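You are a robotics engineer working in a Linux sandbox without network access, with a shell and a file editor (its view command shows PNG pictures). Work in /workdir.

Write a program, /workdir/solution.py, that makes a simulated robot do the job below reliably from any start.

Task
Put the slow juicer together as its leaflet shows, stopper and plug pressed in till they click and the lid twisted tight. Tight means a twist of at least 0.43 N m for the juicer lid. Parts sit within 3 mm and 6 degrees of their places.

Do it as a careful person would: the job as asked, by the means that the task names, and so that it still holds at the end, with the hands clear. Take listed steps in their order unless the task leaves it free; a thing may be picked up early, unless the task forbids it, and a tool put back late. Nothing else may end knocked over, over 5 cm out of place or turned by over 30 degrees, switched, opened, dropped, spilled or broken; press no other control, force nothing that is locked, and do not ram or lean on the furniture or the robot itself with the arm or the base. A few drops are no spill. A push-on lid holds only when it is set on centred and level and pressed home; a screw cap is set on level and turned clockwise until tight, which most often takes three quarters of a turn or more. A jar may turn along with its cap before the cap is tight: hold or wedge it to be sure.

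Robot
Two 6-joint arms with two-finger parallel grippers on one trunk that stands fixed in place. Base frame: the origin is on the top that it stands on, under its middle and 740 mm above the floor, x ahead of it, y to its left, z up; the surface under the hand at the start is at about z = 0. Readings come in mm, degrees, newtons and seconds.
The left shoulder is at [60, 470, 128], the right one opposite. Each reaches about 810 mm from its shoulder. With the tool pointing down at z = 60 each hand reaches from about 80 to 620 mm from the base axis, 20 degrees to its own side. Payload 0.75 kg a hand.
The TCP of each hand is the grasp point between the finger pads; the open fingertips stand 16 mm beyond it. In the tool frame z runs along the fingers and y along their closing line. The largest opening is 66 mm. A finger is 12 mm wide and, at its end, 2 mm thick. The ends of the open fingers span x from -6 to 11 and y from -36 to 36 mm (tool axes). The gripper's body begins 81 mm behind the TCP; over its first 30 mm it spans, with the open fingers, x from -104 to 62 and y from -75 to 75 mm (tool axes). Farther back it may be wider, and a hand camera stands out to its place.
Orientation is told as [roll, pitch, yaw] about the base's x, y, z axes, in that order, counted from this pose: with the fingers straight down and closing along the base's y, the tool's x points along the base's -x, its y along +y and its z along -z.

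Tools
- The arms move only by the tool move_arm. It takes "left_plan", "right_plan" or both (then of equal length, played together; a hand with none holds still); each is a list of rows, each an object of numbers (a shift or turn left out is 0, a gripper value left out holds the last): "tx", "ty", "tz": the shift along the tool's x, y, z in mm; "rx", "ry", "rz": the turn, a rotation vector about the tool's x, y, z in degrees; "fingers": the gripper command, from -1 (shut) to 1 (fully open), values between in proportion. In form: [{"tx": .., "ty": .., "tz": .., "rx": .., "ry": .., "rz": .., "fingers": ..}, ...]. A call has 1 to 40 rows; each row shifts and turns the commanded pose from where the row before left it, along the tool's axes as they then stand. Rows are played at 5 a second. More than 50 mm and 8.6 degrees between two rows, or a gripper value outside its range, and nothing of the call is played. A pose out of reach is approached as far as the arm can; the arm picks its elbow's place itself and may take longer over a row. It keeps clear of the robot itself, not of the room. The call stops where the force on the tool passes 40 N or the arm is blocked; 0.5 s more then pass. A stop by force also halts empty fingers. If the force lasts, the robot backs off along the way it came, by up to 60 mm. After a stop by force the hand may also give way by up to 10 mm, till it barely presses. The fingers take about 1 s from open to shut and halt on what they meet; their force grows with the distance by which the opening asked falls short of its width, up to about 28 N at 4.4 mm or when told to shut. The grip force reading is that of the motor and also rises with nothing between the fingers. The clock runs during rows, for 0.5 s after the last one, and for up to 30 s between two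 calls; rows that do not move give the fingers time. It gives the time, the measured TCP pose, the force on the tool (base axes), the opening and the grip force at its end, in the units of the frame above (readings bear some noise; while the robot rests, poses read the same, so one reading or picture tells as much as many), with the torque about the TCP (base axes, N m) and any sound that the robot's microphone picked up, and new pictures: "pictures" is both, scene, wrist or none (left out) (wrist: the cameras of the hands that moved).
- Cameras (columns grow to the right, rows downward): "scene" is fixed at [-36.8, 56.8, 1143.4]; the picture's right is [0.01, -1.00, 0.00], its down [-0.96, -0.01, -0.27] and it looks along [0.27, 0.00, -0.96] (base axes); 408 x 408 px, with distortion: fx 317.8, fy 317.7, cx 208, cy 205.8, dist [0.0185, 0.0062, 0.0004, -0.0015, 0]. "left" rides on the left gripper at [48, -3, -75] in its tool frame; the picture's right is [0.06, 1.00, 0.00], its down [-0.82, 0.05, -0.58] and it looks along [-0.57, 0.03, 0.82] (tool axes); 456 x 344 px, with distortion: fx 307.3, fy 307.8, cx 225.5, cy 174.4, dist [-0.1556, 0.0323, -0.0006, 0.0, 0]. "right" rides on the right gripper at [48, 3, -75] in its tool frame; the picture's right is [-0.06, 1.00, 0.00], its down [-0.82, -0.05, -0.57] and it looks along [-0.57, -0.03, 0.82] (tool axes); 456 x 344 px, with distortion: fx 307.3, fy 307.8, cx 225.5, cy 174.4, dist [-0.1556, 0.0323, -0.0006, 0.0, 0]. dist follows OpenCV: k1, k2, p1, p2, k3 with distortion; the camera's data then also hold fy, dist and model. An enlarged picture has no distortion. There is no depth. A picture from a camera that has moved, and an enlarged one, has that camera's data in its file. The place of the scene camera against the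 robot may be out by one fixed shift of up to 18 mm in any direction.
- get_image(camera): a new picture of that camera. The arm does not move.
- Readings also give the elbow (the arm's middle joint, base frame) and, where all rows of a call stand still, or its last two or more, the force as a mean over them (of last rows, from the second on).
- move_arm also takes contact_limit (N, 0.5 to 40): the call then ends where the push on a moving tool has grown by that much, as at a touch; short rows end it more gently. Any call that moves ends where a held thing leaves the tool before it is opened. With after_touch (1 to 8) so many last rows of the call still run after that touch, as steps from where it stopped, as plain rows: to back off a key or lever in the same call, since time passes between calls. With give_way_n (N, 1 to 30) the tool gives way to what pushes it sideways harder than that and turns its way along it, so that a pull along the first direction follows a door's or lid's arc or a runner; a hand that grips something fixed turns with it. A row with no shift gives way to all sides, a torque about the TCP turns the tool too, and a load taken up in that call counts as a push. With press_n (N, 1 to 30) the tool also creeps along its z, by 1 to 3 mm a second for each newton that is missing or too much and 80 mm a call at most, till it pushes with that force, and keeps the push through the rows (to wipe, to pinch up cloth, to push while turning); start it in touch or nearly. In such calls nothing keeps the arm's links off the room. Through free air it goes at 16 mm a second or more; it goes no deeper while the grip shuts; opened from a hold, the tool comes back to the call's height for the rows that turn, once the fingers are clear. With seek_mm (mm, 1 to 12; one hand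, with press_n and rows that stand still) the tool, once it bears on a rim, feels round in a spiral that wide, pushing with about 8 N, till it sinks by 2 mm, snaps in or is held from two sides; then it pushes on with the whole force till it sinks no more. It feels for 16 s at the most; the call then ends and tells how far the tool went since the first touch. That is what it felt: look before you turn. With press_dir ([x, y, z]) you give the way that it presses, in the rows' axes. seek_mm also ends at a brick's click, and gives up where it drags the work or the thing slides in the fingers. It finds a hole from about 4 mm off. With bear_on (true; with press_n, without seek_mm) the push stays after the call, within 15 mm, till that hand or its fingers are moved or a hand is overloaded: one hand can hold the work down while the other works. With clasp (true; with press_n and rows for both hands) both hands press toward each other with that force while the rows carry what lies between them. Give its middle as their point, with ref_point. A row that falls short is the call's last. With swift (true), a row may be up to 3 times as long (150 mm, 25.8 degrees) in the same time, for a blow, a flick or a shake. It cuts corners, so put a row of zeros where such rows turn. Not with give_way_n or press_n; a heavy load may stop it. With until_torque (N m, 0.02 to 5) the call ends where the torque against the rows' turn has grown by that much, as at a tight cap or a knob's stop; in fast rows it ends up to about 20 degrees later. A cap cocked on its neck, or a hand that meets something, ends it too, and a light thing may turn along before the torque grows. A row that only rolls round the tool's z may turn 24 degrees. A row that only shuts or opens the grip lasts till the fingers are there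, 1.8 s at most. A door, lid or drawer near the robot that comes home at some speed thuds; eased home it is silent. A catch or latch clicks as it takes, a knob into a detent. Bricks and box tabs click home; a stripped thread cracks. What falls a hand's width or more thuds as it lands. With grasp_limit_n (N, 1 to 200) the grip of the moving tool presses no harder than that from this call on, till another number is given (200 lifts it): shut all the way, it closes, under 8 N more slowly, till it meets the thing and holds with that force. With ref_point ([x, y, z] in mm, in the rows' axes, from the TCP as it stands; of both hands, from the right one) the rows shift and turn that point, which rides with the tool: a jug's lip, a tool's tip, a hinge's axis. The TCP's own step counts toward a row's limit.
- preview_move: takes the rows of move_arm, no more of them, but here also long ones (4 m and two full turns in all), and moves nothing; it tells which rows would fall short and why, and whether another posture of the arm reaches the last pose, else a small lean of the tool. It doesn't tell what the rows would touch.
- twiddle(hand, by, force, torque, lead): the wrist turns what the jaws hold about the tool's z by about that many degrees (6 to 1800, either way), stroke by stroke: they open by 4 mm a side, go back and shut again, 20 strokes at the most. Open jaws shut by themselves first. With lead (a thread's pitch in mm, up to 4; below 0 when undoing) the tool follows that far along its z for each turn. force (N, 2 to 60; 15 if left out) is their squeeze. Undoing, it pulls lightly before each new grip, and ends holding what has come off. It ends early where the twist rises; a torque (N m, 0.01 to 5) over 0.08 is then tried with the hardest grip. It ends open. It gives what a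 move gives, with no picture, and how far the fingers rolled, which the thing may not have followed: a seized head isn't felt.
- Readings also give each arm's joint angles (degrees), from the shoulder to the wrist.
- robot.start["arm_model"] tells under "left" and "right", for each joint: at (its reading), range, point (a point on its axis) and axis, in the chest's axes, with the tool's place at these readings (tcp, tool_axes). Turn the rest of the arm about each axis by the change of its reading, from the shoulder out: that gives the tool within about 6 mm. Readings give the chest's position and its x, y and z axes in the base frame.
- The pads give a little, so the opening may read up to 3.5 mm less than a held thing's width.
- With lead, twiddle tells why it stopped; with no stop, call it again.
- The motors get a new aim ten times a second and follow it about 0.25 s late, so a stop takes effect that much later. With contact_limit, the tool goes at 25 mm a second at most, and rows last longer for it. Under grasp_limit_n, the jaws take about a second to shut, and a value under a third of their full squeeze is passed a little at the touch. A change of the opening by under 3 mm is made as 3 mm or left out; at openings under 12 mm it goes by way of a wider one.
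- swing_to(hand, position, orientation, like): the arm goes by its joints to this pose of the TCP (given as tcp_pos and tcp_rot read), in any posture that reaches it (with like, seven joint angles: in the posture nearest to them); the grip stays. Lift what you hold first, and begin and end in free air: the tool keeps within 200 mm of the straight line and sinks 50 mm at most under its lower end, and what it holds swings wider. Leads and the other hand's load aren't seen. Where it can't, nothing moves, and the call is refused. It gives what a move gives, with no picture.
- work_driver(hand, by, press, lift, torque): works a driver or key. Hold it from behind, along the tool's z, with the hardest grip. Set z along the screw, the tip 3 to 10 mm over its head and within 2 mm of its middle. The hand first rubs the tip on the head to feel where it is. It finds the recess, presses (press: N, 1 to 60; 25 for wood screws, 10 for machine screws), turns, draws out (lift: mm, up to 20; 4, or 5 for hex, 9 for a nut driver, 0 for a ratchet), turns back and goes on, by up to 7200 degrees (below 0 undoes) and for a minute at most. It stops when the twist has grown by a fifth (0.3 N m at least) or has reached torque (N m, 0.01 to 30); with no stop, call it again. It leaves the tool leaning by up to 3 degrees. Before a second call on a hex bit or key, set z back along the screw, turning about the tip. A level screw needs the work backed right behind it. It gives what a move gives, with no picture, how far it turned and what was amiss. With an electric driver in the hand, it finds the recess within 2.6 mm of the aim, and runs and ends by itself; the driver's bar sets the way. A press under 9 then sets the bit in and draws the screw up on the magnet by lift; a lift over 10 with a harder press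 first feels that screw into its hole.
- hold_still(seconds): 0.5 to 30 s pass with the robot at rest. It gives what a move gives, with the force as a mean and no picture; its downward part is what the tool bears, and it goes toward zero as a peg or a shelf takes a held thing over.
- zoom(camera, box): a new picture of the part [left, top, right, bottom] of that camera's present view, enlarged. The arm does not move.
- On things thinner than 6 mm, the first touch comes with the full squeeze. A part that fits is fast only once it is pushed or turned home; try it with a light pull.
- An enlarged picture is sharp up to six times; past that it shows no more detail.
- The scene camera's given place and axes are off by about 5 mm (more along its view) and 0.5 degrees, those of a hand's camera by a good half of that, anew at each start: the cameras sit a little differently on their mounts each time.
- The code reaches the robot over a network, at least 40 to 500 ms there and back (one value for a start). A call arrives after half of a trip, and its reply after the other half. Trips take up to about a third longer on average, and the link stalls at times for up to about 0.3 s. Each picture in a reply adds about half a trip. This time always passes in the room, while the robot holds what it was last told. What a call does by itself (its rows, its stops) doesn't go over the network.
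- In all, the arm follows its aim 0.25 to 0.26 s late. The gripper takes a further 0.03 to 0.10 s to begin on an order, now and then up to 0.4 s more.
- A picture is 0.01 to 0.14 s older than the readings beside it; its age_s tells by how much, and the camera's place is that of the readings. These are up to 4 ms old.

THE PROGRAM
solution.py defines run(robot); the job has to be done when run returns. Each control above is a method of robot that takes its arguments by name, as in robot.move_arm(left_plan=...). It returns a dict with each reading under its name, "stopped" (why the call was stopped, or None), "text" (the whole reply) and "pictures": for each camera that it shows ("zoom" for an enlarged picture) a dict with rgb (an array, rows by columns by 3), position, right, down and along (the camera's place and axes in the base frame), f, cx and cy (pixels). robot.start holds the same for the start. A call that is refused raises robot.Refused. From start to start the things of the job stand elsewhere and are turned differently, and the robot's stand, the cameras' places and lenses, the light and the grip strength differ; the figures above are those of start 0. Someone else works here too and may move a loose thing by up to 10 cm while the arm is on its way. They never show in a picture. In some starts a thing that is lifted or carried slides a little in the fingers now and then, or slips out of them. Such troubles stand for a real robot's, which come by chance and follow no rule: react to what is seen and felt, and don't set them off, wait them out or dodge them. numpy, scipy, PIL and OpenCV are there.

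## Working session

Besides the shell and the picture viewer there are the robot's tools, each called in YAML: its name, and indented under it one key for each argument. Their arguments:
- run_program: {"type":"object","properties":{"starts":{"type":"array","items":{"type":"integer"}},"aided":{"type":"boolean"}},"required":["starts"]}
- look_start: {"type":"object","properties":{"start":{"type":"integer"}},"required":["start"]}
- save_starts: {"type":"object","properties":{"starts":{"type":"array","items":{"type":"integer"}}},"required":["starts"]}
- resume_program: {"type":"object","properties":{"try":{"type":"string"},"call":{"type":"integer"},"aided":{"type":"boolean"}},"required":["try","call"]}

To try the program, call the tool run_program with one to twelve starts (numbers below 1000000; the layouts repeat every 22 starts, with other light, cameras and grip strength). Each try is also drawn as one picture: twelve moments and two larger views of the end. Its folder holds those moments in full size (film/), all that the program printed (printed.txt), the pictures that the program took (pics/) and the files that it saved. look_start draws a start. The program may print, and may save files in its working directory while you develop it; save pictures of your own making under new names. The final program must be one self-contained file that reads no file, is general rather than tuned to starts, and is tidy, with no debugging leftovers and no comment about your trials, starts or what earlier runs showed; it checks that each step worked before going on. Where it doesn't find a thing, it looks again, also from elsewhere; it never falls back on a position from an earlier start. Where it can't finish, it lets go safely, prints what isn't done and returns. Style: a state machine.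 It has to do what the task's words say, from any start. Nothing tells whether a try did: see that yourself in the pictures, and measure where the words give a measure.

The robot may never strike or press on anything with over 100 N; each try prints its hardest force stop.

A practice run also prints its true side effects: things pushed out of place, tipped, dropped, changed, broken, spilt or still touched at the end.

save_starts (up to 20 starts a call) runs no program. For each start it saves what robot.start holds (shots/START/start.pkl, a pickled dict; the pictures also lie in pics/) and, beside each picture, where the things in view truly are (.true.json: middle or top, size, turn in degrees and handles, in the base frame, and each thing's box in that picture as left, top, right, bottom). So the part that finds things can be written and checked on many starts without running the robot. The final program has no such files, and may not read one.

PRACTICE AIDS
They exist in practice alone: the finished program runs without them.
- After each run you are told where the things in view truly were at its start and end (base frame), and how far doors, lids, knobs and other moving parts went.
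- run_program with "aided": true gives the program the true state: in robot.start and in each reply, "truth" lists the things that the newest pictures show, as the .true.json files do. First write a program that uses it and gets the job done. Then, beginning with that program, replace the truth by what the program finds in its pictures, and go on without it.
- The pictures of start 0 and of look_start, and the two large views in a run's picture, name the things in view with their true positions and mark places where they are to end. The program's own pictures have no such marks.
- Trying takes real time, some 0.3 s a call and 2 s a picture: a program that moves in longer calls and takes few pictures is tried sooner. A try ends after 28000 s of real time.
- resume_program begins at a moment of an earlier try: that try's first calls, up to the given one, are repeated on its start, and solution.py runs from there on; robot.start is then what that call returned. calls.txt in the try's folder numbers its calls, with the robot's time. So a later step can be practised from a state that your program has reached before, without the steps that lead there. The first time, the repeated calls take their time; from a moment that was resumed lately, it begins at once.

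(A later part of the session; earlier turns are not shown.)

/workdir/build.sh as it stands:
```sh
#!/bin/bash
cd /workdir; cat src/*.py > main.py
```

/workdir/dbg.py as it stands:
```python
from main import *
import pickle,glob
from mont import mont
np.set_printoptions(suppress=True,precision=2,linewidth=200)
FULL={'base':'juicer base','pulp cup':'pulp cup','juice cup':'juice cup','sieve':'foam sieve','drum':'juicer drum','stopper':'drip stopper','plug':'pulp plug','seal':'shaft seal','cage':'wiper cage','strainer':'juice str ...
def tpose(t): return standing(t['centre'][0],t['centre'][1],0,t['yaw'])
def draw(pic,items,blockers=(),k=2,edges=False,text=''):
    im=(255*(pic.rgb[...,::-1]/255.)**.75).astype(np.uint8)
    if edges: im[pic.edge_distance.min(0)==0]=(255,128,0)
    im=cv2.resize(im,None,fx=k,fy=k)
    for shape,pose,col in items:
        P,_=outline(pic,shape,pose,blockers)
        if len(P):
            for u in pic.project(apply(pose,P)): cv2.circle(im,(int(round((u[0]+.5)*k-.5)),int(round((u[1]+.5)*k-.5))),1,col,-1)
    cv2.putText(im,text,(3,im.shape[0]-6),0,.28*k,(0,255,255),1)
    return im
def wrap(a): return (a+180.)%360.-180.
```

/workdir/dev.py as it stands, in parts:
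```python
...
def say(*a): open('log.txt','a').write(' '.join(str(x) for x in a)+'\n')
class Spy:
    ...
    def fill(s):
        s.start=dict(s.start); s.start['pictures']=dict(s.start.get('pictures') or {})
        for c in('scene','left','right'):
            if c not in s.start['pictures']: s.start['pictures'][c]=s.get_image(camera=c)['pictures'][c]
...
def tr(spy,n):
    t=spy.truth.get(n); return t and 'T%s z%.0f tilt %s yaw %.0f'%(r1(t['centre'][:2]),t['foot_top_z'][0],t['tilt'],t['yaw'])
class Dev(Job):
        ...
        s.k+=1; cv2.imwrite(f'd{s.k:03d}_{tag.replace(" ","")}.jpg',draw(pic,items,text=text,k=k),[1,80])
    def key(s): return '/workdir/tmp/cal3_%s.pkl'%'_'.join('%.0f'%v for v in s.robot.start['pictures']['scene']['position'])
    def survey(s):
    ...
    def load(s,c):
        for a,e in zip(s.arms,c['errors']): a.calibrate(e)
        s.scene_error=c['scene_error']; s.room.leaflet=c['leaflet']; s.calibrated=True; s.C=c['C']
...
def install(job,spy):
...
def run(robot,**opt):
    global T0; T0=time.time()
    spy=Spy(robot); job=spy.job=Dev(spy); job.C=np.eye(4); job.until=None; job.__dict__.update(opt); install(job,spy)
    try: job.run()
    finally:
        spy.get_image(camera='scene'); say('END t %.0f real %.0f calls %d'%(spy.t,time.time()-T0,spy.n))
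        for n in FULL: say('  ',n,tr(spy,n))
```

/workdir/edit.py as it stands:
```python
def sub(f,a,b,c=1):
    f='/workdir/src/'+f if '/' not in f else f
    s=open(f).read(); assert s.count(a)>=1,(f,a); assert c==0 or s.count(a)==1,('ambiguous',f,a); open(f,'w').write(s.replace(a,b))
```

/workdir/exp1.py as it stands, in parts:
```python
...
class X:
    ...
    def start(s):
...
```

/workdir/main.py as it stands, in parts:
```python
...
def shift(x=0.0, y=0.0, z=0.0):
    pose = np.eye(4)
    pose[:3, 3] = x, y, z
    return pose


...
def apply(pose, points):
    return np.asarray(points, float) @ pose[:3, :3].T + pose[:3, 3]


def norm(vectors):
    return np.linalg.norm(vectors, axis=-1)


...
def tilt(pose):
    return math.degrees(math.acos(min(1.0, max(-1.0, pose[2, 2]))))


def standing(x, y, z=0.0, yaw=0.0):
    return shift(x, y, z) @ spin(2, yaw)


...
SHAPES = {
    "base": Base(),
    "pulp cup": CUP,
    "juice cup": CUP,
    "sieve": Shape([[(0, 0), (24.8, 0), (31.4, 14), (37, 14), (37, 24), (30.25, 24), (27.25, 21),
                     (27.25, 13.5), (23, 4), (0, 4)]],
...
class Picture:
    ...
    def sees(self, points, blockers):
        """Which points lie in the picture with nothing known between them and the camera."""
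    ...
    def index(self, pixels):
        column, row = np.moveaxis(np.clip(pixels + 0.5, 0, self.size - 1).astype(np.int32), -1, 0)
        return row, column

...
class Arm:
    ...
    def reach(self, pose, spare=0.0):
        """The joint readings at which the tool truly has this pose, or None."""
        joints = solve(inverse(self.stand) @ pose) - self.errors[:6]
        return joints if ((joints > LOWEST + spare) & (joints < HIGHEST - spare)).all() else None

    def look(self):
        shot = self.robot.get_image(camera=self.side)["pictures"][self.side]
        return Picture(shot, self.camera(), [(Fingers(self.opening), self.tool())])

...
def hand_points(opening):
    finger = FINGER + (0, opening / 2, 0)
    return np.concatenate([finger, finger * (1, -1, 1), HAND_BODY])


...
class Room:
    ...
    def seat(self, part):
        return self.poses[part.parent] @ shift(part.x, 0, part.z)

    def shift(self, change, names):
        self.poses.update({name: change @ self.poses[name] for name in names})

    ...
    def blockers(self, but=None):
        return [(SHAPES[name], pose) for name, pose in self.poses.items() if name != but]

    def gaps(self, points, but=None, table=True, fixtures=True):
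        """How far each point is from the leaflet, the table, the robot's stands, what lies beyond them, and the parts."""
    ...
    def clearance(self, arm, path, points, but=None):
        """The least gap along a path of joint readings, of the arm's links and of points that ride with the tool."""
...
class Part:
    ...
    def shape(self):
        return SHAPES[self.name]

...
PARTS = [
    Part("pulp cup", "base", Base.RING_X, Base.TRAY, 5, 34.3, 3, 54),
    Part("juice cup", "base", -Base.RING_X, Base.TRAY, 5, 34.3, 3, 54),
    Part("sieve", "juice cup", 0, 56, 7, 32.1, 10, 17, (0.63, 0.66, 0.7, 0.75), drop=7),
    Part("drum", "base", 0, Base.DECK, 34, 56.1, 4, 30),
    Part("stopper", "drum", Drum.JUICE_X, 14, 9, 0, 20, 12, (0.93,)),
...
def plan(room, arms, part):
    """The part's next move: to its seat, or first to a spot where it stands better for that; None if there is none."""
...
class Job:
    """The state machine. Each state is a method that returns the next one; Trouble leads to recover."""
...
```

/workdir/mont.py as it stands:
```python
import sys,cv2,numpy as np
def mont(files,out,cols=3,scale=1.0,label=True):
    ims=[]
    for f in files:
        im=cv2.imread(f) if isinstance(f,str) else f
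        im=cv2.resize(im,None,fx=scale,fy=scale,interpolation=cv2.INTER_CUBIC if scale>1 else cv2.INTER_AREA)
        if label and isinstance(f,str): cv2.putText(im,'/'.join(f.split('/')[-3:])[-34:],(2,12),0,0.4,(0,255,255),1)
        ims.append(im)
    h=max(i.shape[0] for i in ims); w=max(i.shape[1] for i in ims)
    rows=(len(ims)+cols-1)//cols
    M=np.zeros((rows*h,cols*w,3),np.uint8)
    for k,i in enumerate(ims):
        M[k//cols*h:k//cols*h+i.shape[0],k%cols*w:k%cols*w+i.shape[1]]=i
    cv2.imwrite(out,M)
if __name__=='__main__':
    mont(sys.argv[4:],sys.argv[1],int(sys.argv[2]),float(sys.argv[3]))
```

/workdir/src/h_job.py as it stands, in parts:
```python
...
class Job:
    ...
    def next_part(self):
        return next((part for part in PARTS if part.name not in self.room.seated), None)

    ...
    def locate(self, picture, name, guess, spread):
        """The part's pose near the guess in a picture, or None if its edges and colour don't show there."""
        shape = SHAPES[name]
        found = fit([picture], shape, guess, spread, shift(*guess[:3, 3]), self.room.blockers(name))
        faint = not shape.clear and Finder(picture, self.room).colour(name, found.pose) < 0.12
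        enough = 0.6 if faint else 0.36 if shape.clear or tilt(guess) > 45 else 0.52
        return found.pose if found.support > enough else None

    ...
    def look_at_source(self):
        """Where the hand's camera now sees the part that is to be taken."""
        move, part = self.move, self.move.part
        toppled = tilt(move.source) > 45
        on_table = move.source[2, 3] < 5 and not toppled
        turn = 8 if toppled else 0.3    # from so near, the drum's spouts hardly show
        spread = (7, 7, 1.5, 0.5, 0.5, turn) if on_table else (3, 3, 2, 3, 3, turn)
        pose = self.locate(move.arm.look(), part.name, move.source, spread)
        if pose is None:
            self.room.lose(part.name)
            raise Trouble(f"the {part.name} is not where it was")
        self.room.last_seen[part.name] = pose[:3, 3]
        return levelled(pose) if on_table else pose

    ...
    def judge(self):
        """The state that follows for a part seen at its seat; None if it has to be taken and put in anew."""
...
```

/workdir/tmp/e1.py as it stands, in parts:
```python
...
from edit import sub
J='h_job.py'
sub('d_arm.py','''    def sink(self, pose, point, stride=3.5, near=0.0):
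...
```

```bash
cd /workdir && cat > t_plan.py <<'E'
# offline: parts displaced as by the mover; how does the planner cope
import os; os.environ['OMP_NUM_THREADS']=os.environ['OPENBLAS_NUM_THREADS']='1'
from dbg import *
import json,sys,time
SHORT={v:k for k,v in FULL.items()}
def layout(s):
    st=pickle.load(open(f'/workdir/shots/{s}/start.pkl','rb'))
    class R: start=st
    job=Job(R); room=job.room; room.leaflet=standing(634,-70)
    for t in json.load(open(f'/workdir/shots/{s}/pics/000_scene.true.json'))['things']:
        if t['name'] in SHORT: n=SHORT[t['name']]; room.poses[n]=standing(*t['centre'][:2],0,t['yaw'] if n in('base','drum') else 0)
        if t['name']=='juicer leaflet': room.leaflet=standing(*t['centre'][:2])
    return job
def stage(job,k):
    for p in PARTS[:k]: job.room.poses[p.name]=job.room.seat(p); job.room.seated.add(p.name)
def displaced(job,part,rng,tight):
    room=job.room; P=room.poses[part.name]
    for _ in range(300):
        a=rng.uniform(0,6.3); Q=shift(*rng.uniform(45,100)*np.array([np.cos(a),np.sin(a)]))@P
        pts=apply(Q,part.shape.points); g=room.gaps(pts*(1,1,0)+(0,0,8),part.name,table=False).min()
        if g>4 and (g<tight or _>150): return Q,g
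    return P,99
if __name__=='__main__':
  rng=np.random.default_rng(int(sys.argv[1])); t00=time.time(); n=0
  while time.time()-t00<float(sys.argv[2]):
    s,k=rng.integers(12),rng.integers(13); job=layout(s); part=PARTS[k]
    if job.missing: continue
    stage(job,k); Q,g=displaced(job,part,rng,rng.choice([12,999])); job.room.poses[part.name]=Q; t0=time.time(); m=plan(job.room,job.arms,part); n+=1
    if not m or m.cost>8:
        gap=m and job.room.clearance(m.arm,[m.arm.reach(m.source@m.grasp)],hand_points(part.opening),part.name)
        near=sorted((round(norm((P-Q)[:2,3])-SHAPES[n_].radius-part.shape.radius),n_) for n_,P in job.room.poses.items() if n_!=part.name and n_ not in job.room.seated and n_!='base')[:2]
        print(s,part.name,Q[:2,3].round(),'g%.0f'%g,near,m and '%s lean %.0f cost %.1f seat %s gap %.1f'%(m.arm.side,180-tilt(m.grasp),m.cost,m.to_seat,gap),'%.0fs'%(time.time()-t0),flush=True)
  print('total',n)
E
(python t_plan.py 1 420 > tmp/pl1.txt & python t_plan.py 2 420 > tmp/pl2.txt; wait); cat tmp/pl1.txt tmp/pl2.txt
```

```text
2 seal [461.  10.] g7 [(159, 'lid'), (160, 'hopper')] None 17s
2 seal [460. -61.] g6 [(94, 'hopper'), (200, 'cage')] None 16s
11 seal [107.  11.] g6 [(6, 'pusher'), (160, 'lid')] None 29s
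11 seal [223. -27.] g7 [(66, 'pusher'), (204, 'lid')] None 29s
2 seal [ 466. -124.] g12 [(36, 'hopper'), (136, 'cage')] right lean 20 cost 9.9 seat True gap 1.2 0s
4 plug [399. -14.] g27 [(129, 'hopper'), (210, 'seal')] right lean 50 cost 8.9 seat True gap 11.0 0s
2 seal [ 465. -115.] g11 [(44, 'hopper'), (146, 'cage')] None 15s
9 pusher [364. 228.] g91 [] left lean 50 cost 9.9 seat True gap 66.0 0s
3 seal [203. -45.] g12 [(12, 'pusher'), (106, 'lid')] right lean 40 cost 15.0 seat True gap 2.1 17s
4 stopper [378. -62.] g7 [(101, 'hopper'), (112, 'plug')] right lean 30 cost 9.5 seat True gap 7.0 0s
2 stopper [ 465. -143.] g13 [(25, 'hopper'), (90, 'seal')] right lean 20 cost 8.6 seat True gap 2.4 0s
7 plug [247.  57.] g10 [(13, 'pusher'), (93, 'seal')] right lean 10 cost 8.1 seat True gap 5.1 1s
10 plug [224. -48.] g10 [(68, 'pusher'), (134, 'seal')] right lean 20 cost 17.8 seat True gap 0.2 20s
2 stopper [458. -73.] g6 [(44, 'seal'), (86, 'hopper')] None 15s
2 seal [465. -82.] g11 [(72, 'hopper'), (179, 'cage')] None 17s
1 seal [-0. 67.] g8 [(141, 'pusher'), (252, 'lid')] left lean 30 cost 8.1 seat True gap 4.1 1s
11 seal [ 69. -13.] g11 [(51, 'pusher'), (193, 'lid')] right lean 30 cost 8.3 seat True gap 3.6 1s
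6 seal [231.  92.] g7 [(38, 'lid'), (253, 'pusher')] right lean 30 cost 8.1 seat True gap 2.2 1s
8 stopper [194. -32.] g14 [(14, 'pusher'), (78, 'seal')] right lean 30 cost 10.2 seat True gap 4.1 16s
2 seal [461. -77.] g7 [(78, 'hopper'), (183, 'cage')] None 17s
8 stopper [190. -30.] g11 [(11, 'pusher'), (78, 'seal')] right lean 30 cost 10.7 seat True gap 3.3 17s
2 seal [517.  12.] g8 [(152, 'hopper'), (189, 'lid')] None 13s
total 802
2 stopper [ 462. -160.] g10 [(17, 'hopper'), (102, 'cage')] right lean 20 cost 9.5 seat True gap 1.5 0s
2 stopper [507. -12.] g13 [(13, 'seal'), (131, 'hopper')] None 12s
11 stopper [ 409. -104.] g10 [(58, 'hopper'), (166, 'cage')] right lean 30 cost 10.0 seat True gap 4.4 1s
0 seal [225. -99.] g11 [(50, 'pusher'), (203, 'strainer')] None 27s
4 seal [194.  38.] g6 [(54, 'pusher'), (126, 'lid')] right lean 10 cost 13.1 seat True gap 0.6 22s
2 seal [476. -74.] g22 [(75, 'hopper'), (187, 'cage')] None 17s
9 pusher [352. 196.] g59 [] left lean 50 cost 9.9 seat True gap 66.0 0s
2 seal [520.   4.] g5 [(144, 'hopper'), (197, 'lid')] None 13s
2 seal [465. -77.] g11 [(77, 'hopper'), (184, 'cage')] None 16s
4 stopper [380. -69.] g9 [(94, 'hopper'), (115, 'plug')] right lean 30 cost 8.4 seat True gap 8.7 0s
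2 pusher [ 5. 80.] g11 [] right lean 40 cost 9.7 seat True gap 2.7 0s
2 stopper [489. -41.] g7 [(7, 'seal'), (105, 'hopper')] None 9s
9 pusher [351. 237.] g100 [] left lean 50 cost 9.9 seat True gap 66.0 0s
3 seal [ 60. -19.] g4 [(89, 'lid'), (94, 'pusher')] None 20s
4 stopper [379. -83.] g7 [(84, 'hopper'), (126, 'plug')] right lean 30 cost 8.7 seat True gap 6.8 1s
9 pusher [370. 186.] g49 [] left lean 50 cost 9.9 seat True gap 62.0 0s
4 stopper [379. -52.] g8 [(106, 'plug'), (109, 'hopper')] right lean 30 cost 10.5 seat True gap 3.5 12s
2 seal [ 513. -136.] g5 [(5, 'hopper'), (132, 'cage')] None 15s
2 stopper [460. -24.] g8 [(40, 'seal'), (129, 'hopper')] left lean 30 cost 23.7 seat False gap -0.2 14s
8 stopper [232. -35.] g6 [(37, 'pusher'), (95, 'seal')] left lean 30 cost 14.6 seat True gap 0.8 21s
10 seal [ 91. -53.] g7 [(7, 'pusher'), (152, 'cage')] right lean 40 cost 15.0 seat True gap 2.9 21s
2 stopper [463. -46.] g11 [(33, 'seal'), (108, 'hopper')] None 14s
8 stopper [192. -28.] g10 [(10, 'pusher'), (80, 'seal')] right lean 30 cost 16.0 seat True gap 1.0 23s
total 811
```

```bash
cd /workdir && python - <<'E'
import sys; sys.path.insert(0,'/workdir')
from edit import sub
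J='h_job.py'
sub(J,'''        """Where the hand's camera now sees the part that is to be taken."""
        move, part = self.move, self.move.part
''','''        """Where the hand's camera now sees the part that is to be taken; where it was, if a neighbour hides it."""
        move, part, picture = self.move, self.move.part, self.move.arm.look()
        points = apply(move.source, part.shape.points)
        if picture.sees(points, self.room.blockers(part.name)).sum() < 0.4 * picture.sees(points, ()).sum() and not self.judge():
            return move.source
''')
sub(J,'''        pose = self.locate(move.arm.look(), part.name, move.source, spread)''','''        pose = self.locate(picture, part.name, move.source, spread)''')
E
sed -n '/def approach/,/def grasp/p' src/h_job.py
```

```text
    def approach(self):
        """Takes the hand near the part and has a close look at it."""
        move, arm, part = self.move, self.move.arm, self.move.part
        self.park(but=arm)
        self.travel(arm, move.source @ move.grasp @ BACK, part.opening)
        move.source = self.room.poses[part.name] = self.look_at_source()
        return self.judge() or self.grasp

    def look_at_source(self):
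        """Where the hand's camera now sees the part that is to be taken; where it was, if a neighbour hides it."""
        move, part, picture = self.move, self.move.part, self.move.arm.look()
        points = apply(move.source, part.shape.points)
        if picture.sees(points, self.room.blockers(part.name)).sum() < 0.4 * picture.sees(points, ()).sum() and not self.judge():
            return move.source
        toppled = tilt(move.source) > 45
        on_table = move.source[2, 3] < 5 and not toppled
        turn = 8 if toppled else 0.3    # from so near, the drum's spouts hardly show
        spread = (7, 7, 1.5, 0.5, 0.5, turn) if on_table else (3, 3, 2, 3, 3, turn)
        pose = self.locate(picture, part.name, move.source, spread)
        if pose is None:
            self.room.lose(part.name)
            raise Trouble(f"the {part.name} is not where it was")
        self.room.last_seen[part.name] = pose[:3, 3]
        return levelled(pose) if on_table else pose

    def grasp(self):
```

```bash
cd /workdir && python - <<'E'
import sys; sys.path.insert(0,'/workdir')
from edit import sub
J='h_job.py'
sub(J,'''        points = apply(move.source, part.shape.points)
        if picture.sees(points, self.room.blockers(part.name)).sum() < 0.4 * picture.sees(points, ()).sum() and not self.judge():
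            return move.source
        toppled = tilt(move.source) > 45
        on_table = move.source[2, 3] < 5 and not toppled
''','''        points, toppled = apply(move.source, part.shape.points), tilt(move.source) > 45
        on_table = move.source[2, 3] < 5 and not toppled
        if on_table and picture.sees(points, self.room.blockers(part.name)).sum() < 0.4 * picture.sees(points, ()).sum():
            return move.source
''')
E
./build.sh; python lint.py | tail -2
cat > exp16.py <<'E'
# full job; every part is also inspected at its seat once (tests that path)
from dev import *
def run(robot,**opt):
    import dev; dev.T0=time.time()
    spy=Spy(robot); job=spy.job=Dev(spy); job.C=np.eye(4); job.until=None; job.__dict__.update(opt); install(job,spy)
    verify=job.verify; done=set(); pick=int(abs(spy.start['pictures']['scene']['position'][1]))%2
    def verify1():
        s=verify(); n=job.next_part.name; key=(n,s==job.accept)
        if key not in done and ([p.name for p in PARTS].index(n)%2==pick or n=='seal'): done.add(key); return job.inspect
        return s
    verify1.__name__='verify'; job.verify=verify1
    try: job.run()
    finally:
        spy.get_image(camera='scene'); say('END t %.0f real %.0f calls %d'%(spy.t,time.time()-dev.T0,spy.n))
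        for n in FULL: say('  ',n,tr(spy,n))
E
cat > solution.py <<'E'
import sys; sys.path.insert(0,'/workdir')
from exp16 import run
E
```

```text
unused attrs {'remedy'}
long []
```

run_program:
  starts: [45,46,47,48,49,50]
  aided: true

```text
start 45: the program ran to its end; ended at 1548 s after 723 calls; force stops 0; side effects: none; picture: runs/043_start45/film.png
truly, at the start (base frame, mm): juicer base middle [320.0, -70.0, 69.0], turned -90.0 degrees; juice cup middle [257.0, -351.0, 35.0], turned -74.0 degrees; pulp cup middle [257.0, -463.0, 35.0], turned 127.0 degrees; foam sieve middle [186.0, -211.0, 12.0], turned -83.0 degrees; juicer drum middle [475.0, 190.0, 25.0], turned -90.0 degrees; shaft seal middle [49.0, 126.0, 5.0], turned -8.0 degrees; wiper cage middle [423.0, -332.0, 28.0], turned -77.0 degrees; juice strainer middle [585.0, -383.0, 33.0], turned 179.0 degrees; juicer auger middle [529.0, -491.0, 35.0], turned 78.0 degrees; feed hopper middle [465.0, -131.0, 18.0], turned -85.0 degrees; food pusher middle [172.0, 96.0, 40.0], turned -153.0 degrees; drip stopper middle [192.0, -138.0, 11.0], turned -83.0 degrees; pulp plug middle [80.0, -243.0, 11.0], turned 125.0 degrees; juicer lid middle [275.0, 244.0, 46.0], turned -86.0 degrees; puzzle slider middle [325.0, 480.0, 14.0], turned -90.0 degrees; puzzle wheel middle [445.0, 535.0, 11.0], turned -90.0 degrees
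truly, at the end (base frame, mm): juicer base middle [320.0, -70.0, 69.0], turned -90.0 degrees; juice cup middle [319.0, 64.0, 47.0], turned -17.0 degrees; pulp cup middle [320.0, -202.0, 47.0], turned -174.0 degrees; foam sieve middle [319.0, 63.0, 80.0], turned -41.0 degrees; juicer drum middle [320.0, -69.0, 130.0], turned -91.0 degrees; feed hopper middle [320.0, -70.0, 243.0], turned -69.0 degrees; food pusher middle [320.0, -70.0, 234.0], turned -168.0 degrees; drip stopper middle [322.0, 9.0, 130.0], turned 19.0 degrees; pulp plug middle [318.0, -148.0, 130.0], turned 122.0 degrees; juicer lid middle [320.0, -69.0, 191.0], turned 104.0 degrees; puzzle board middle [310.0, 810.0, 33.0], turned -90.0 degrees; feeder leaflet middle [429.0, -950.0, 133.0], turned -90.0 degrees; feeder cover middle [150.0, -715.0, 15.0], turned -90.0 degrees; nectar basin middle [150.0, -950.0, 34.0], turned -90.0 degrees; locking bone middle [235.0, 565.0, 11.0], turned -90.0 degrees; wheel knob middle [465.0, 660.0, 11.0], turned -90.0 degrees

start 46: the program ran to its end; ended at 1444 s after 702 calls; force stops 0; side effects: none; picture: runs/043_start46/film.png
truly, at the start (base frame, mm): juicer base middle [370.0, -70.0, 69.0], turned -90.0 degrees; juice cup middle [185.0, -383.0, 35.0], turned 1.0 degrees; pulp cup middle [291.0, -330.0, 35.0], turned 14.0 degrees; foam sieve middle [221.0, -174.0, 12.0], turned -157.0 degrees; juicer drum middle [525.0, 190.0, 25.0], turned -90.0 degrees; shaft seal middle [518.0, -45.0, 5.0], turned -54.0 degrees; wiper cage middle [457.0, -325.0, 28.0], turned -94.0 degrees; juice strainer middle [636.0, -415.0, 33.0], turned 118.0 degrees; juicer auger middle [493.0, -447.0, 35.0], turned -176.0 degrees; feed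 hopper middle [525.0, -200.0, 18.0], turned -90.0 degrees; food pusher middle [104.0, 69.0, 40.0], turned -53.0 degrees; drip stopper middle [498.0, -106.0, 11.0], turned 148.0 degrees; pulp plug middle [237.0, -11.0, 11.0], turned -87.0 degrees; juicer lid middle [346.0, 214.0, 46.0], turned 169.0 degrees; feeder cover middle [200.0, -715.0, 15.0], turned -90.0 degrees; juicer leaflet middle [684.0, -70.0, 133.0], turned -90.0 degrees
truly, at the end (base frame, mm): juicer base middle [370.0, -70.0, 69.0], turned -90.0 degrees; juice cup middle [368.0, 61.0, 47.0], turned 90.0 degrees; pulp cup middle [370.0, -202.0, 47.0], turned 14.0 degrees; foam sieve middle [368.0, 61.0, 80.0], turned -138.0 degrees; juicer drum middle [370.0, -69.0, 130.0], turned -91.0 degrees; feed hopper middle [370.0, -70.0, 243.0], turned -74.0 degrees; food pusher middle [370.0, -70.0, 234.0], turned -112.0 degrees; drip stopper middle [372.0, 9.0, 130.0], turned 119.0 degrees; pulp plug middle [368.0, -148.0, 130.0], turned -122.0 degrees; juicer lid middle [370.0, -69.0, 191.0], turned -45.0 degrees; feeder cover middle [200.0, -715.0, 15.0], turned -90.0 degrees; nectar basin middle [200.0, -950.0, 34.0], turned -90.0 degrees; feeder leaflet middle [479.0, -950.0, 133.0], turned -90.0 degrees

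start 47: the program ran to its end; ended at 1729 s after 511 calls; force stops 0; side effects: none; picture: runs/043_start47/film.png
truly, at the start (base frame, mm): juicer base middle [320.0, -70.0, 69.0], turned -90.0 degrees; juice cup middle [240.0, -371.0, 35.0], turned -180.0 degrees; pulp cup middle [206.0, -481.0, 35.0], turned 88.0 degrees; foam sieve middle [105.0, -225.0, 12.0], turned -63.0 degrees; juicer drum middle [475.0, 190.0, 25.0], turned -90.0 degrees; shaft seal middle [118.0, -92.0, 5.0], turned 66.0 degrees; wiper cage middle [424.0, -326.0, 28.0], turned 3.0 degrees; juice strainer middle [575.0, -385.0, 33.0], turned -132.0 degrees; juicer auger middle [402.0, -435.0, 35.0], turned 162.0 degrees; feed hopper middle [467.0, -201.0, 18.0], turned -84.0 degrees; food pusher middle [187.0, -2.0, 40.0], turned 159.0 degrees; drip stopper middle [360.0, 177.0, 11.0], turned 73.0 degrees; pulp plug middle [107.0, -341.0, 11.0], turned -76.0 degrees; juicer lid middle [140.0, 125.0, 46.0], turned -99.0 degrees; puzzle slider middle [325.0, 480.0, 14.0], turned -90.0 degrees; locking bone middle [235.0, 480.0, 11.0], turned -90.0 degrees
truly, at the end (base frame, mm): juicer base middle [320.0, -70.0, 69.0], turned -90.0 degrees; juice cup middle [240.0, -371.0, 35.0], turned -180.0 degrees; pulp cup middle [206.0, -481.0, 35.0], turned 88.0 degrees; foam sieve middle [105.0, -225.0, 12.0], turned -63.0 degrees; juicer drum middle [475.0, 190.0, 25.0], turned -90.0 degrees; shaft seal middle [118.0, -92.0, 5.0], turned 66.0 degrees; wiper cage middle [424.0, -326.0, 28.0], turned 3.0 degrees; juice strainer middle [575.0, -385.0, 33.0], turned -132.0 degrees; juicer auger middle [402.0, -435.0, 35.0], turned 162.0 degrees; feed hopper middle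 [467.0, -201.0, 18.0], turned -84.0 degrees; food pusher middle [187.0, -2.0, 40.0], turned 159.0 degrees; pulp plug middle [107.0, -341.0, 11.0], turned -76.0 degrees; juicer lid middle [140.0, 125.0, 46.0], turned -99.0 degrees; puzzle board middle [310.0, 810.0, 33.0], turned -90.0 degrees; feeder leaflet middle [429.0, -950.0, 133.0], turned -90.0 degrees; feeder cover middle [150.0, -715.0, 15.0], turned -90.0 degrees
approach: the pulp cup is not where it was
inspect: the pulp cup is not where it seemed to be
inspect: the pulp cup is not where it seemed to be
inspect: the pulp cup is not where it seemed to be
inspect: the pulp cup is not where it seemed to be
inspect: the pulp cup is not where it seemed to be
inspect: the pulp cup is not where it seemed to be
inspect: the pulp cup is not where it seemed to be
approach: the pulp cup is not where it was
inspect: the pulp cup is not where it seemed to be
inspect: the pulp cup is not where it seemed to be
inspect: the pulp cup is not where it seemed to be
Not done: the pulp cup is not in its place.
Not done: the juice cup is not in its place.
Not done: the sieve is not in its place.
Not done: the drum is not in its place.
Not done: the stopper is not in its place.
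Not done: the plug is not in its place.
Not done: the seal is not in its place.
Not done: the cage is not in its place.
Not done: the strainer is not in its place.
Not done: the auger is not in its place.
Not done: the lid is not in its place.
Not done: the hopper is not in its place.
Not done: the pusher is not in its place.

start 48: the program ran to its end; ended at 1597 s after 726 calls; force stops 0; side effects: none; picture: runs/043_start48/film.png
truly, at the start (base frame, mm): juicer base middle [289.0, -67.0, 69.0], turned -87.0 degrees; juice cup middle [140.0, -271.0, 35.0], turned -119.0 degrees; pulp cup middle [340.0, -497.0, 35.0], turned 97.0 degrees; foam sieve middle [119.0, -164.0, 12.0], turned 83.0 degrees; juicer drum middle [454.0, 179.0, 25.0], turned -89.0 degrees; shaft seal middle [163.0, -9.0, 5.0], turned 30.0 degrees; wiper cage middle [320.0, -349.0, 28.0], turned -144.0 degrees; juice strainer middle [613.0, -373.0, 33.0], turned -140.0 degrees; juicer auger middle [475.0, -465.0, 35.0], turned -180.0 degrees; feed hopper middle [471.0, -191.0, 18.0], turned -91.0 degrees; food pusher middle [107.0, 53.0, 40.0], turned -22.0 degrees; drip stopper middle [409.0, -12.0, 11.0], turned 149.0 degrees; pulp plug middle [487.0, 20.0, 11.0], turned 94.0 degrees; juicer lid middle [191.0, 239.0, 46.0], turned -87.0 degrees; puzzle slider middle [325.0, 480.0, 14.0], turned -90.0 degrees; puzzle wheel middle [445.0, 535.0, 11.0], turned -90.0 degrees
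truly, at the end (base frame, mm): juicer base middle [289.0, -67.0, 69.0], turned -87.0 degrees; juice cup middle [282.0, 63.0, 47.0], turned -102.0 degrees; pulp cup middle [296.0, -199.0, 47.0], turned 159.0 degrees; foam sieve middle [283.0, 63.0, 80.0], turned 90.0 degrees; juicer drum middle [288.0, -67.0, 130.0], turned -88.0 degrees; feed hopper middle [289.0, -67.0, 243.0], turned -44.0 degrees; food pusher middle [288.0, -68.0, 234.0], turned -79.0 degrees; drip stopper middle [286.0, 11.0, 130.0], turned -176.0 degrees; pulp plug middle [291.0, -146.0, 130.0], turned 126.0 degrees; juicer lid middle [288.0, -67.0, 191.0], turned 61.0 degrees; feeder leaflet middle [429.0, -950.0, 133.0], turned -90.0 degrees; feeder cover middle [150.0, -715.0, 15.0], turned -90.0 degrees; nectar basin middle [150.0, -950.0, 34.0], turned -90.0 degrees; feeder flower middle [120.0, -1100.0, 5.0], turned -56.0 degrees

start 49: the program ran to its end; ended at 1544 s after 670 calls; force stops 0; side effects: none; picture: runs/043_start49/film.png
truly, at the start (base frame, mm): juicer base middle [285.0, -52.0, 69.0], turned -93.0 degrees; juice cup middle [261.0, -330.0, 35.0], turned -107.0 degrees; pulp cup middle [242.0, -459.0, 35.0], turned 1.0 degrees; foam sieve middle [75.0, -294.0, 12.0], turned 123.0 degrees; juicer drum middle [460.0, 116.0, 25.0], turned -84.0 degrees; shaft seal middle [445.0, -127.0, 5.0], turned -67.0 degrees; wiper cage middle [387.0, -355.0, 28.0], turned -90.0 degrees; juice strainer middle [525.0, -365.0, 33.0], turned 171.0 degrees; juicer auger middle [353.0, -486.0, 35.0], turned 125.0 degrees; feed hopper middle [455.0, -229.0, 18.0], turned -95.0 degrees; food pusher middle [104.0, 128.0, 40.0], turned -88.0 degrees; drip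 stopper middle [120.0, -31.0, 11.0], turned 37.0 degrees; pulp plug middle [83.0, -102.0, 11.0], turned -142.0 degrees; juicer lid middle [235.0, 268.0, 46.0], turned -169.0 degrees; puzzle slider middle [325.0, 480.0, 14.0], turned -90.0 degrees; locking bone middle [235.0, 480.0, 11.0], turned -90.0 degrees
truly, at the end (base frame, mm): juicer base middle [285.0, -52.0, 69.0], turned -93.0 degrees; juice cup middle [292.0, 80.0, 47.0], turned -51.0 degrees; pulp cup middle [278.0, -184.0, 47.0], turned 58.0 degrees; foam sieve middle [293.0, 80.0, 80.0], turned 146.0 degrees; juicer drum middle [284.0, -53.0, 130.0], turned -94.0 degrees; feed hopper middle [284.0, -52.0, 243.0], turned -69.0 degrees; food pusher middle [284.0, -52.0, 234.0], turned -135.0 degrees; drip stopper middle [290.0, 25.0, 130.0], turned 95.0 degrees; pulp plug middle [279.0, -131.0, 130.0], turned -147.0 degrees; juicer lid middle [284.0, -53.0, 191.0], turned 2.0 degrees; feeder leaflet middle [429.0, -950.0, 133.0], turned -90.0 degrees; feeder cover middle [150.0, -715.0, 15.0], turned -90.0 degrees; nectar basin middle [150.0, -950.0, 34.0], turned -90.0 degrees; feeder flower middle [120.0, -1100.0, 5.0], turned -56.0 degrees

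start 50: the program ran to its end; ended at 1577 s after 670 calls; force stops 0; side effects: none; picture: runs/043_start50/film.png
truly, at the start (base frame, mm): juicer base middle [308.0, -78.0, 69.0], turned -95.0 degrees; juice cup middle [243.0, -341.0, 35.0], turned -164.0 degrees; pulp cup middle [266.0, -469.0, 35.0], turned -45.0 degrees; foam sieve middle [73.0, -282.0, 12.0], turned 161.0 degrees; juicer drum middle [452.0, 251.0, 25.0], turned -89.0 degrees; shaft seal middle [168.0, 23.0, 5.0], turned 114.0 degrees; wiper cage middle [380.0, -338.0, 28.0], turned -90.0 degrees; juice strainer middle [582.0, -396.0, 33.0], turned 74.0 degrees; juicer auger middle [456.0, -447.0, 35.0], turned 132.0 degrees; feed hopper middle [463.0, -217.0, 18.0], turned -88.0 degrees; food pusher middle [461.0, -81.0, 40.0], turned -88.0 degrees; drip stopper middle [115.0, -6.0, 11.0], turned 151.0 degrees; pulp plug middle [77.0, -107.0, 11.0], turned 120.0 degrees; juicer lid middle [231.0, 205.0, 46.0], turned 80.0 degrees; puzzle slider middle [325.0, 480.0, 14.0], turned -90.0 degrees; locking bone middle [235.0, 480.0, 11.0], turned -90.0 degrees
truly, at the end (base frame, mm): juicer base middle [308.0, -78.0, 69.0], turned -95.0 degrees; juice cup middle [319.0, 54.0, 47.0], turned -109.0 degrees; pulp cup middle [298.0, -210.0, 47.0], turned -5.0 degrees; foam sieve middle [318.0, 53.0, 80.0], turned 161.0 degrees; juicer drum middle [308.0, -79.0, 130.0], turned -96.0 degrees; feed hopper middle [308.0, -78.0, 243.0], turned -63.0 degrees; food pusher middle [308.0, -79.0, 234.0], turned -154.0 degrees; drip stopper middle [316.0, -1.0, 130.0], turned -172.0 degrees; pulp plug middle [300.0, -157.0, 130.0], turned 114.0 degrees; juicer lid middle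 [308.0, -79.0, 191.0], turned -127.0 degrees; feeder leaflet middle [429.0, -950.0, 133.0], turned -90.0 degrees; feeder cover middle [150.0, -715.0, 15.0], turned -90.0 degrees; nectar basin middle [150.0, -950.0, 34.0], turned -90.0 degrees; locking bone middle [235.0, 565.0, 11.0], turned -90.0 degrees; puzzle slider middle [325.0, 565.0, 14.0], turned -90.0 degrees; feeder flower middle [120.0, -1100.0, 5.0], turned -56.0 degrees
```

```bash
cd /workdir; cut -c1-200 runs/043_start47/log.txt | head -40; ls runs/043_start47/*.jpg | head -30 | xargs -n1 basename | tr '\n' ' '; python mont.py tmp/m1.png 2 0.8 $(ls runs/043_start47/*.jpg | head -4)
```

```text
 > survey call 0 t 0 real 0
  find False missing ['juice cup', 'drum', 'stopper', 'strainer', 'auger']
  find False missing ['juice cup', 'drum', 'stopper', 'strainer', 'auger']
  find False missing ['juice cup', 'drum', 'stopper', 'strainer', 'auger']
 > calibrate call 29 t 62 real 130
 off [2.1 1.3] yaw 0.0 [0.4 0.4 0.0 -1.7 -1.4 -1.4 -1.9 2.2 0.2 0.2 -0.2 0.3 -2.2 3.6 3.0 -0.1 -0.1 -0.1] [-0.1 0.3 0.1 0.8 0.2 3.5 2.7 0.9 1.6 -0.1 -0.0 -0.1 0.3 3.1 3.4 -0.2 0.1 0.1]
 > survey call 75 t 243 real 258
  find True missing ['drum', 'stopper'] 
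    juice cup 0.31 at [237.0 -369.3] z-0.0 tilt 0 T[240.0 -371.0] z0 tilt 0 yaw -180 
    strainer 0.28 at [-1.5 -11.3] z28.1 tilt 77 T[575.0 -385.0] z0 tilt 0 yaw -132 
    auger 0.38 at [566.3 -382.8] z18.5 tilt 77 T[402.0 -435.0] z0 tilt 0 yaw 162
  find True missing ['drum', 'stopper'] 
    juice cup 0.31 at [232.4 -362.4] z33.0 tilt 88 T[240.0 -371.0] z0 tilt 0 yaw -180 
    strainer 0.28 at [0.9 -20.0] z28.1 tilt 77 T[575.0 -385.0] z0 tilt 0 yaw -132
  find True missing ['drum', 'stopper'] 
    juice cup 0.30 at [237.0 -369.3] z-0.0 tilt 0 T[240.0 -371.0] z0 tilt 0 yaw -180 
    strainer 0.30 at [18.0 -51.9] z28.1 tilt 77 T[575.0 -385.0] z0 tilt 0 yaw -132
== pulp cup right lean 20 cost 1.4   call 101 t 311 real 365
  look pulp cup FAILED sup 0.06 seen 0.42 col 0.05 [16.7 -7.4 -0.5] at [295.7 114.9] z-0.5 tilt 0.2 T[206.0 -481.0] z0 tilt 0 yaw 88
 TROUBLE approach the pulp cup is not where it was
 > recover call 104 t 340 real 382
 > survey call 106 t 345 real 385
  find True missing ['drum', 'stopper', 'strainer'] 
    pulp cup 0.37 at [279.0 122.2] z-0.0 tilt 0 T[206.0 -481.0] z0 tilt 0 yaw 88 
    juice cup 0.31 at [232.1 -361.5] z33.0 tilt 88 T[240.0 -371.0] z0 tilt 0 yaw -180
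  find True missing ['drum', 'stopper'] 
    juice cup 0.30 at [237.0 -369.3] z-0.0 tilt 0 T[240.0 -371.0] z0 tilt 0 yaw -180 
    strainer 0.29 at [1.0 -19.9] z28.1 tilt 77 T[575.0 -385.0] z0 tilt 0 yaw -132
  find True missing ['drum', 'stopper', 'strainer'] 
    juice cup 0.31 at [237.0 -369.3] z-0.0 tilt 0 T[240.0 -371.0] z0 tilt 0 yaw -180
 > inspect call 134 t 415 real 497
  inspect pulp cup 3 0.19 ('[302.4 71.4] z32.4', 86) T[206.0 -481.0] z0 tilt 0 yaw 88 8s
 TROUBLE inspect the pulp cup is not where it seemed to be
 > recover call 141 t 457 real 530
 > survey call 142 t 466 real 535
  find True missing ['drum', 'stopper'] 
    pulp cup 0.28 at [281.5 120.2] z70.0 tilt 180 T[206.0 -481.0] z0 tilt 0 yaw 88 
    juice cup 0.30 at [237.1 -369.3] z-0.0 tilt 0 T[240.0 -371.0] z0 tilt 0 yaw -180 
    strainer 0.29 at [11.9 -10.2] z28.1 tilt 77 T[575.0 -385.0] z0 tilt 0 yaw -132
  find True missing ['drum', 'stopper', 'strainer'] 
d001_find.jpg d002_find.jpg d003_find.jpg d004_find.jpg d005_find.jpg d006_find.jpg d007_pulpcup_look.jpg d008_find.jpg d009_find.jpg d010_find.jpg d011_pulpcup_inspect.jpg d012_pulpcup_inspect.jpg d013_pulpcup_inspect.jpg d014_find.jpg d015_find.jpg d016_find.jpg d017_pulpcup_inspect.jpg d018_pulpcup_inspect.jpg d019_pulpcup_inspect.jpg d020_find.jpg d021_find.jpg d022_find.jpg d023_pulpcup_inspect.jpg d024_pulpcup_inspect.jpg d025_pulpcup_inspect.jpg d026_find.jpg d027_find.jpg d028_find.jpg d029_pulpcup_inspect.jpg d030_pulpcup_inspect.jpg 
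```

View /workdir/tmp/m1.png

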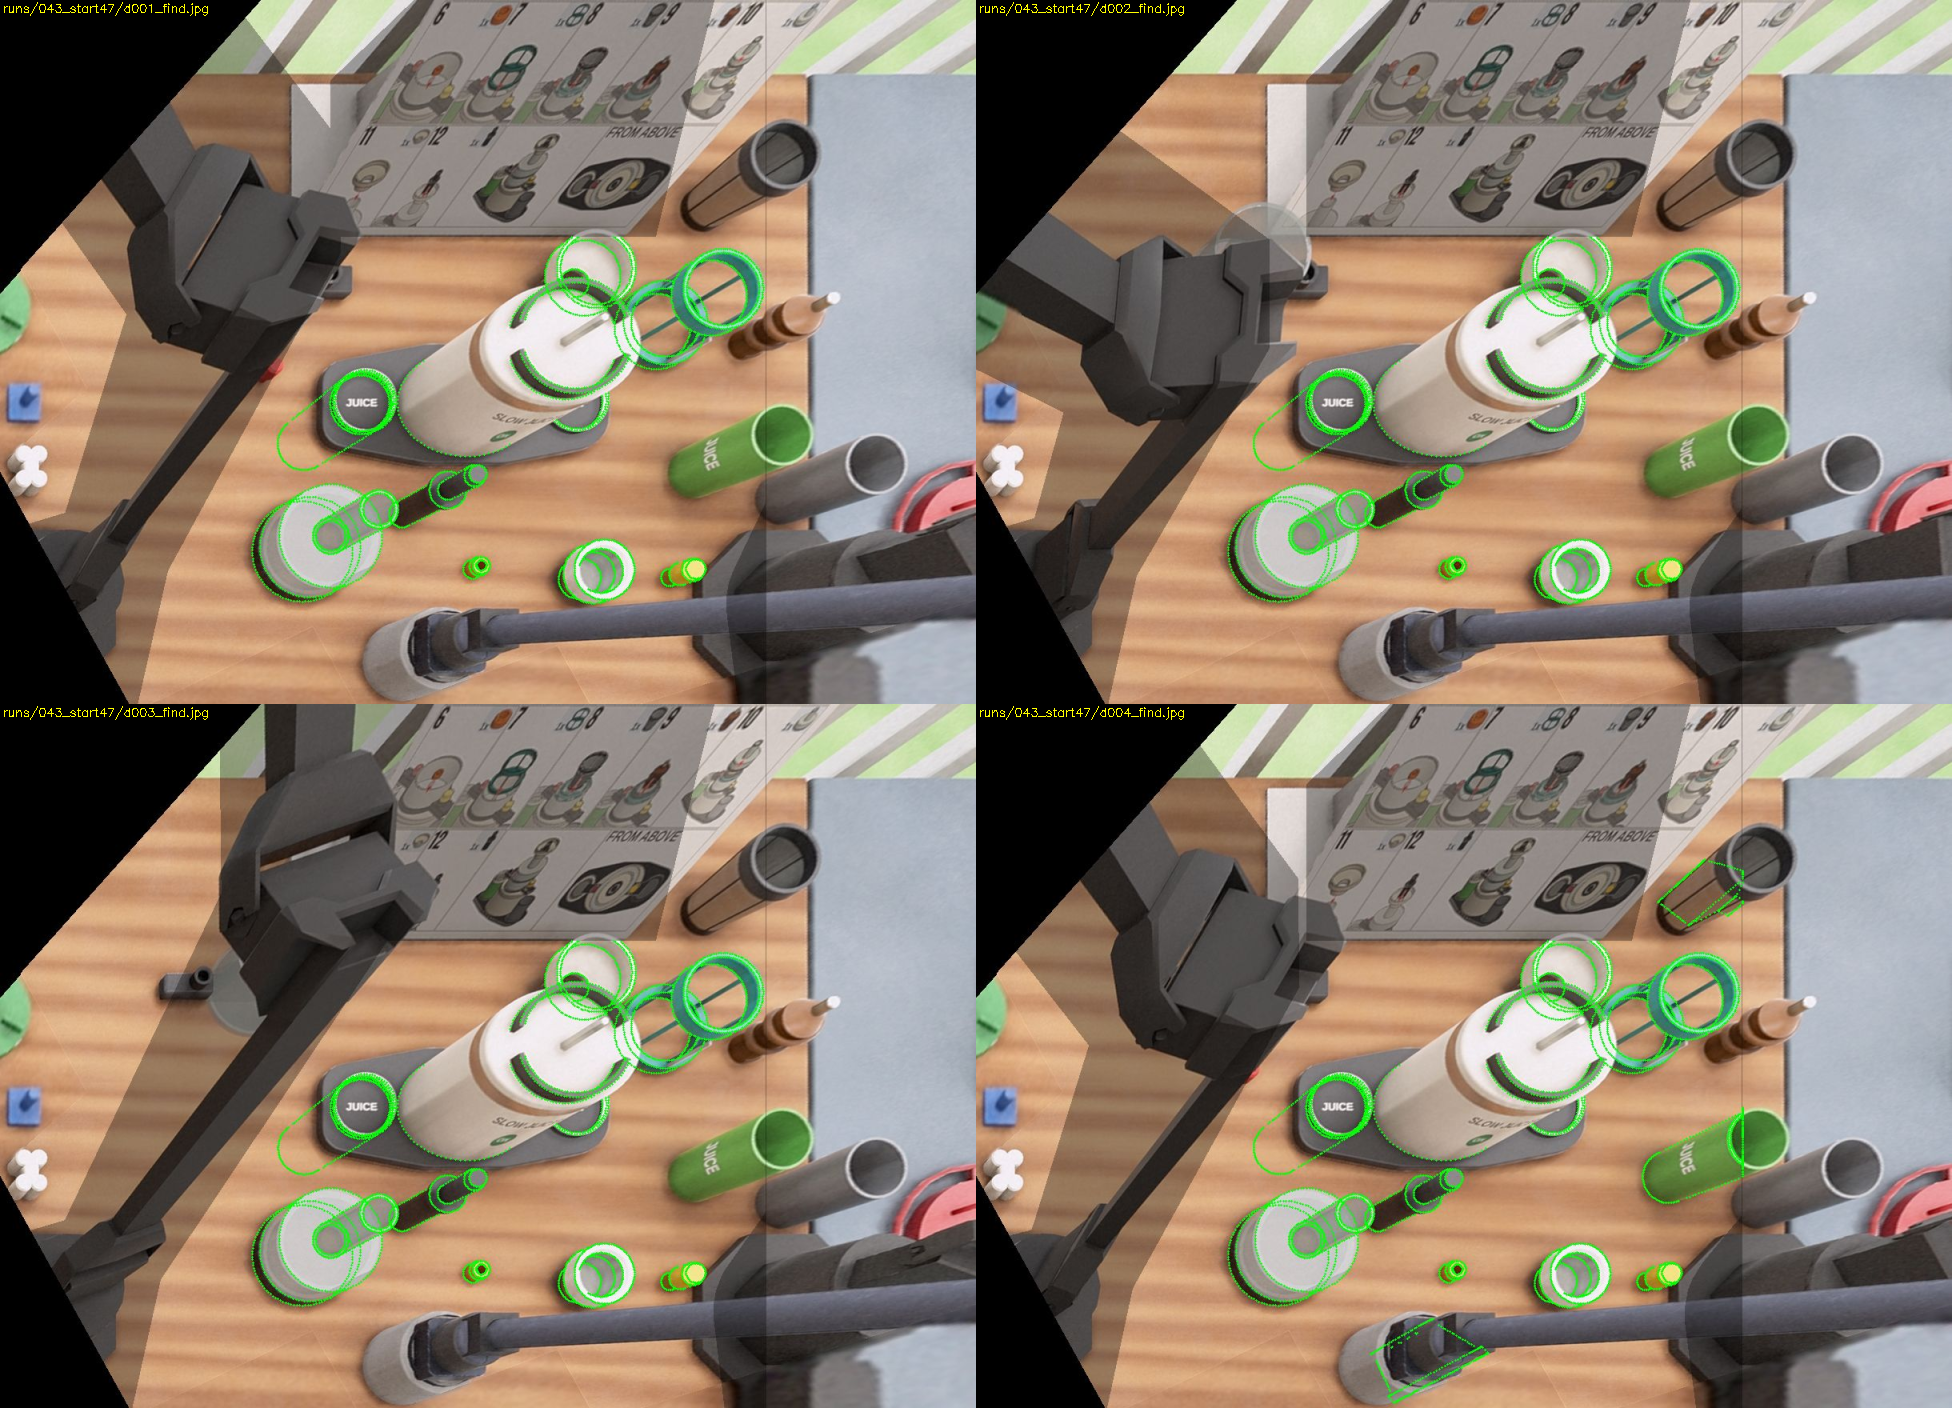

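save_starts:
  starts: [47,51,52,53,54,55,66,67,68,69,70,71,72,73,74,75,76,77,88,89]

```text
shots/47: start.pkl, pics/000_scene.true.json, pics/000_right.true.json, pics/000_left.true.json
shots/51: start.pkl, pics/000_scene.true.json, pics/000_right.true.json, pics/000_left.true.json
shots/52: start.pkl, pics/000_scene.true.json, pics/000_right.true.json, pics/000_left.true.json
shots/53: start.pkl, pics/000_scene.true.json, pics/000_right.true.json, pics/000_left.true.json
shots/54: start.pkl, pics/000_scene.true.json, pics/000_right.true.json, pics/000_left.true.json
shots/55: start.pkl, pics/000_scene.true.json, pics/000_right.true.json, pics/000_left.true.json
shots/66: start.pkl, pics/000_scene.true.json, pics/000_right.true.json, pics/000_left.true.json
shots/67: start.pkl, pics/000_scene.true.json, pics/000_right.true.json, pics/000_left.true.json
shots/68: start.pkl, pics/000_scene.true.json, pics/000_right.true.json, pics/000_left.true.json
shots/69: start.pkl, pics/000_scene.true.json, pics/000_right.true.json, pics/000_left.true.json
shots/70: start.pkl, pics/000_scene.true.json, pics/000_right.true.json, pics/000_left.true.json
shots/71: start.pkl, pics/000_scene.true.json, pics/000_right.true.json, pics/000_left.true.json
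shots/72: start.pkl, pics/000_scene.true.json, pics/000_right.true.json, pics/000_left.true.json
shots/73: start.pkl, pics/000_scene.true.json, pics/000_right.true.json, pics/000_left.true.json
shots/74: start.pkl, pics/000_scene.true.json, pics/000_right.true.json, pics/000_left.true.json
shots/75: start.pkl, pics/000_scene.true.json, pics/000_right.true.json, pics/000_left.true.json
shots/76: start.pkl, pics/000_scene.true.json, pics/000_right.true.json, pics/000_left.true.json
shots/77: start.pkl, pics/000_scene.true.json, pics/000_right.true.json, pics/000_left.true.json
shots/88: start.pkl, pics/000_scene.true.json, pics/000_right.true.json, pics/000_left.true.json
shots/89: start.pkl, pics/000_scene.true.json, pics/000_right.true.json, pics/000_left.true.json
```

save_starts:
  starts: [90,91,92,93,94,95,96,97,98,99,110,111,112,113,114,115,116,117,118,119]

```text
shots/90: start.pkl, pics/000_scene.true.json, pics/000_right.true.json, pics/000_left.true.json
shots/91: start.pkl, pics/000_scene.true.json, pics/000_right.true.json, pics/000_left.true.json
shots/92: start.pkl, pics/000_scene.true.json, pics/000_right.true.json, pics/000_left.true.json
shots/93: start.pkl, pics/000_scene.true.json, pics/000_right.true.json, pics/000_left.true.json
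shots/94: start.pkl, pics/000_scene.true.json, pics/000_right.true.json, pics/000_left.true.json
shots/95: start.pkl, pics/000_scene.true.json, pics/000_right.true.json, pics/000_left.true.json
shots/96: start.pkl, pics/000_scene.true.json, pics/000_right.true.json, pics/000_left.true.json
shots/97: start.pkl, pics/000_scene.true.json, pics/000_right.true.json, pics/000_left.true.json
shots/98: start.pkl, pics/000_scene.true.json, pics/000_right.true.json, pics/000_left.true.json
shots/99: start.pkl, pics/000_scene.true.json, pics/000_right.true.json, pics/000_left.true.json
shots/110: start.pkl, pics/000_scene.true.json, pics/000_right.true.json, pics/000_left.true.json
shots/111: start.pkl, pics/000_scene.true.json, pics/000_right.true.json, pics/000_left.true.json
shots/112: start.pkl, pics/000_scene.true.json, pics/000_right.true.json, pics/000_left.true.json
shots/113: start.pkl, pics/000_scene.true.json, pics/000_right.true.json, pics/000_left.true.json
shots/114: start.pkl, pics/000_scene.true.json, pics/000_right.true.json, pics/000_left.true.json
shots/115: start.pkl, pics/000_scene.true.json, pics/000_right.true.json, pics/000_left.true.json
shots/116: start.pkl, pics/000_scene.true.json, pics/000_right.true.json, pics/000_left.true.json
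shots/117: start.pkl, pics/000_scene.true.json, pics/000_right.true.json, pics/000_left.true.json
shots/118: start.pkl, pics/000_scene.true.json, pics/000_right.true.json, pics/000_left.true.json
shots/119: start.pkl, pics/000_scene.true.json, pics/000_right.true.json, pics/000_left.true.json
```

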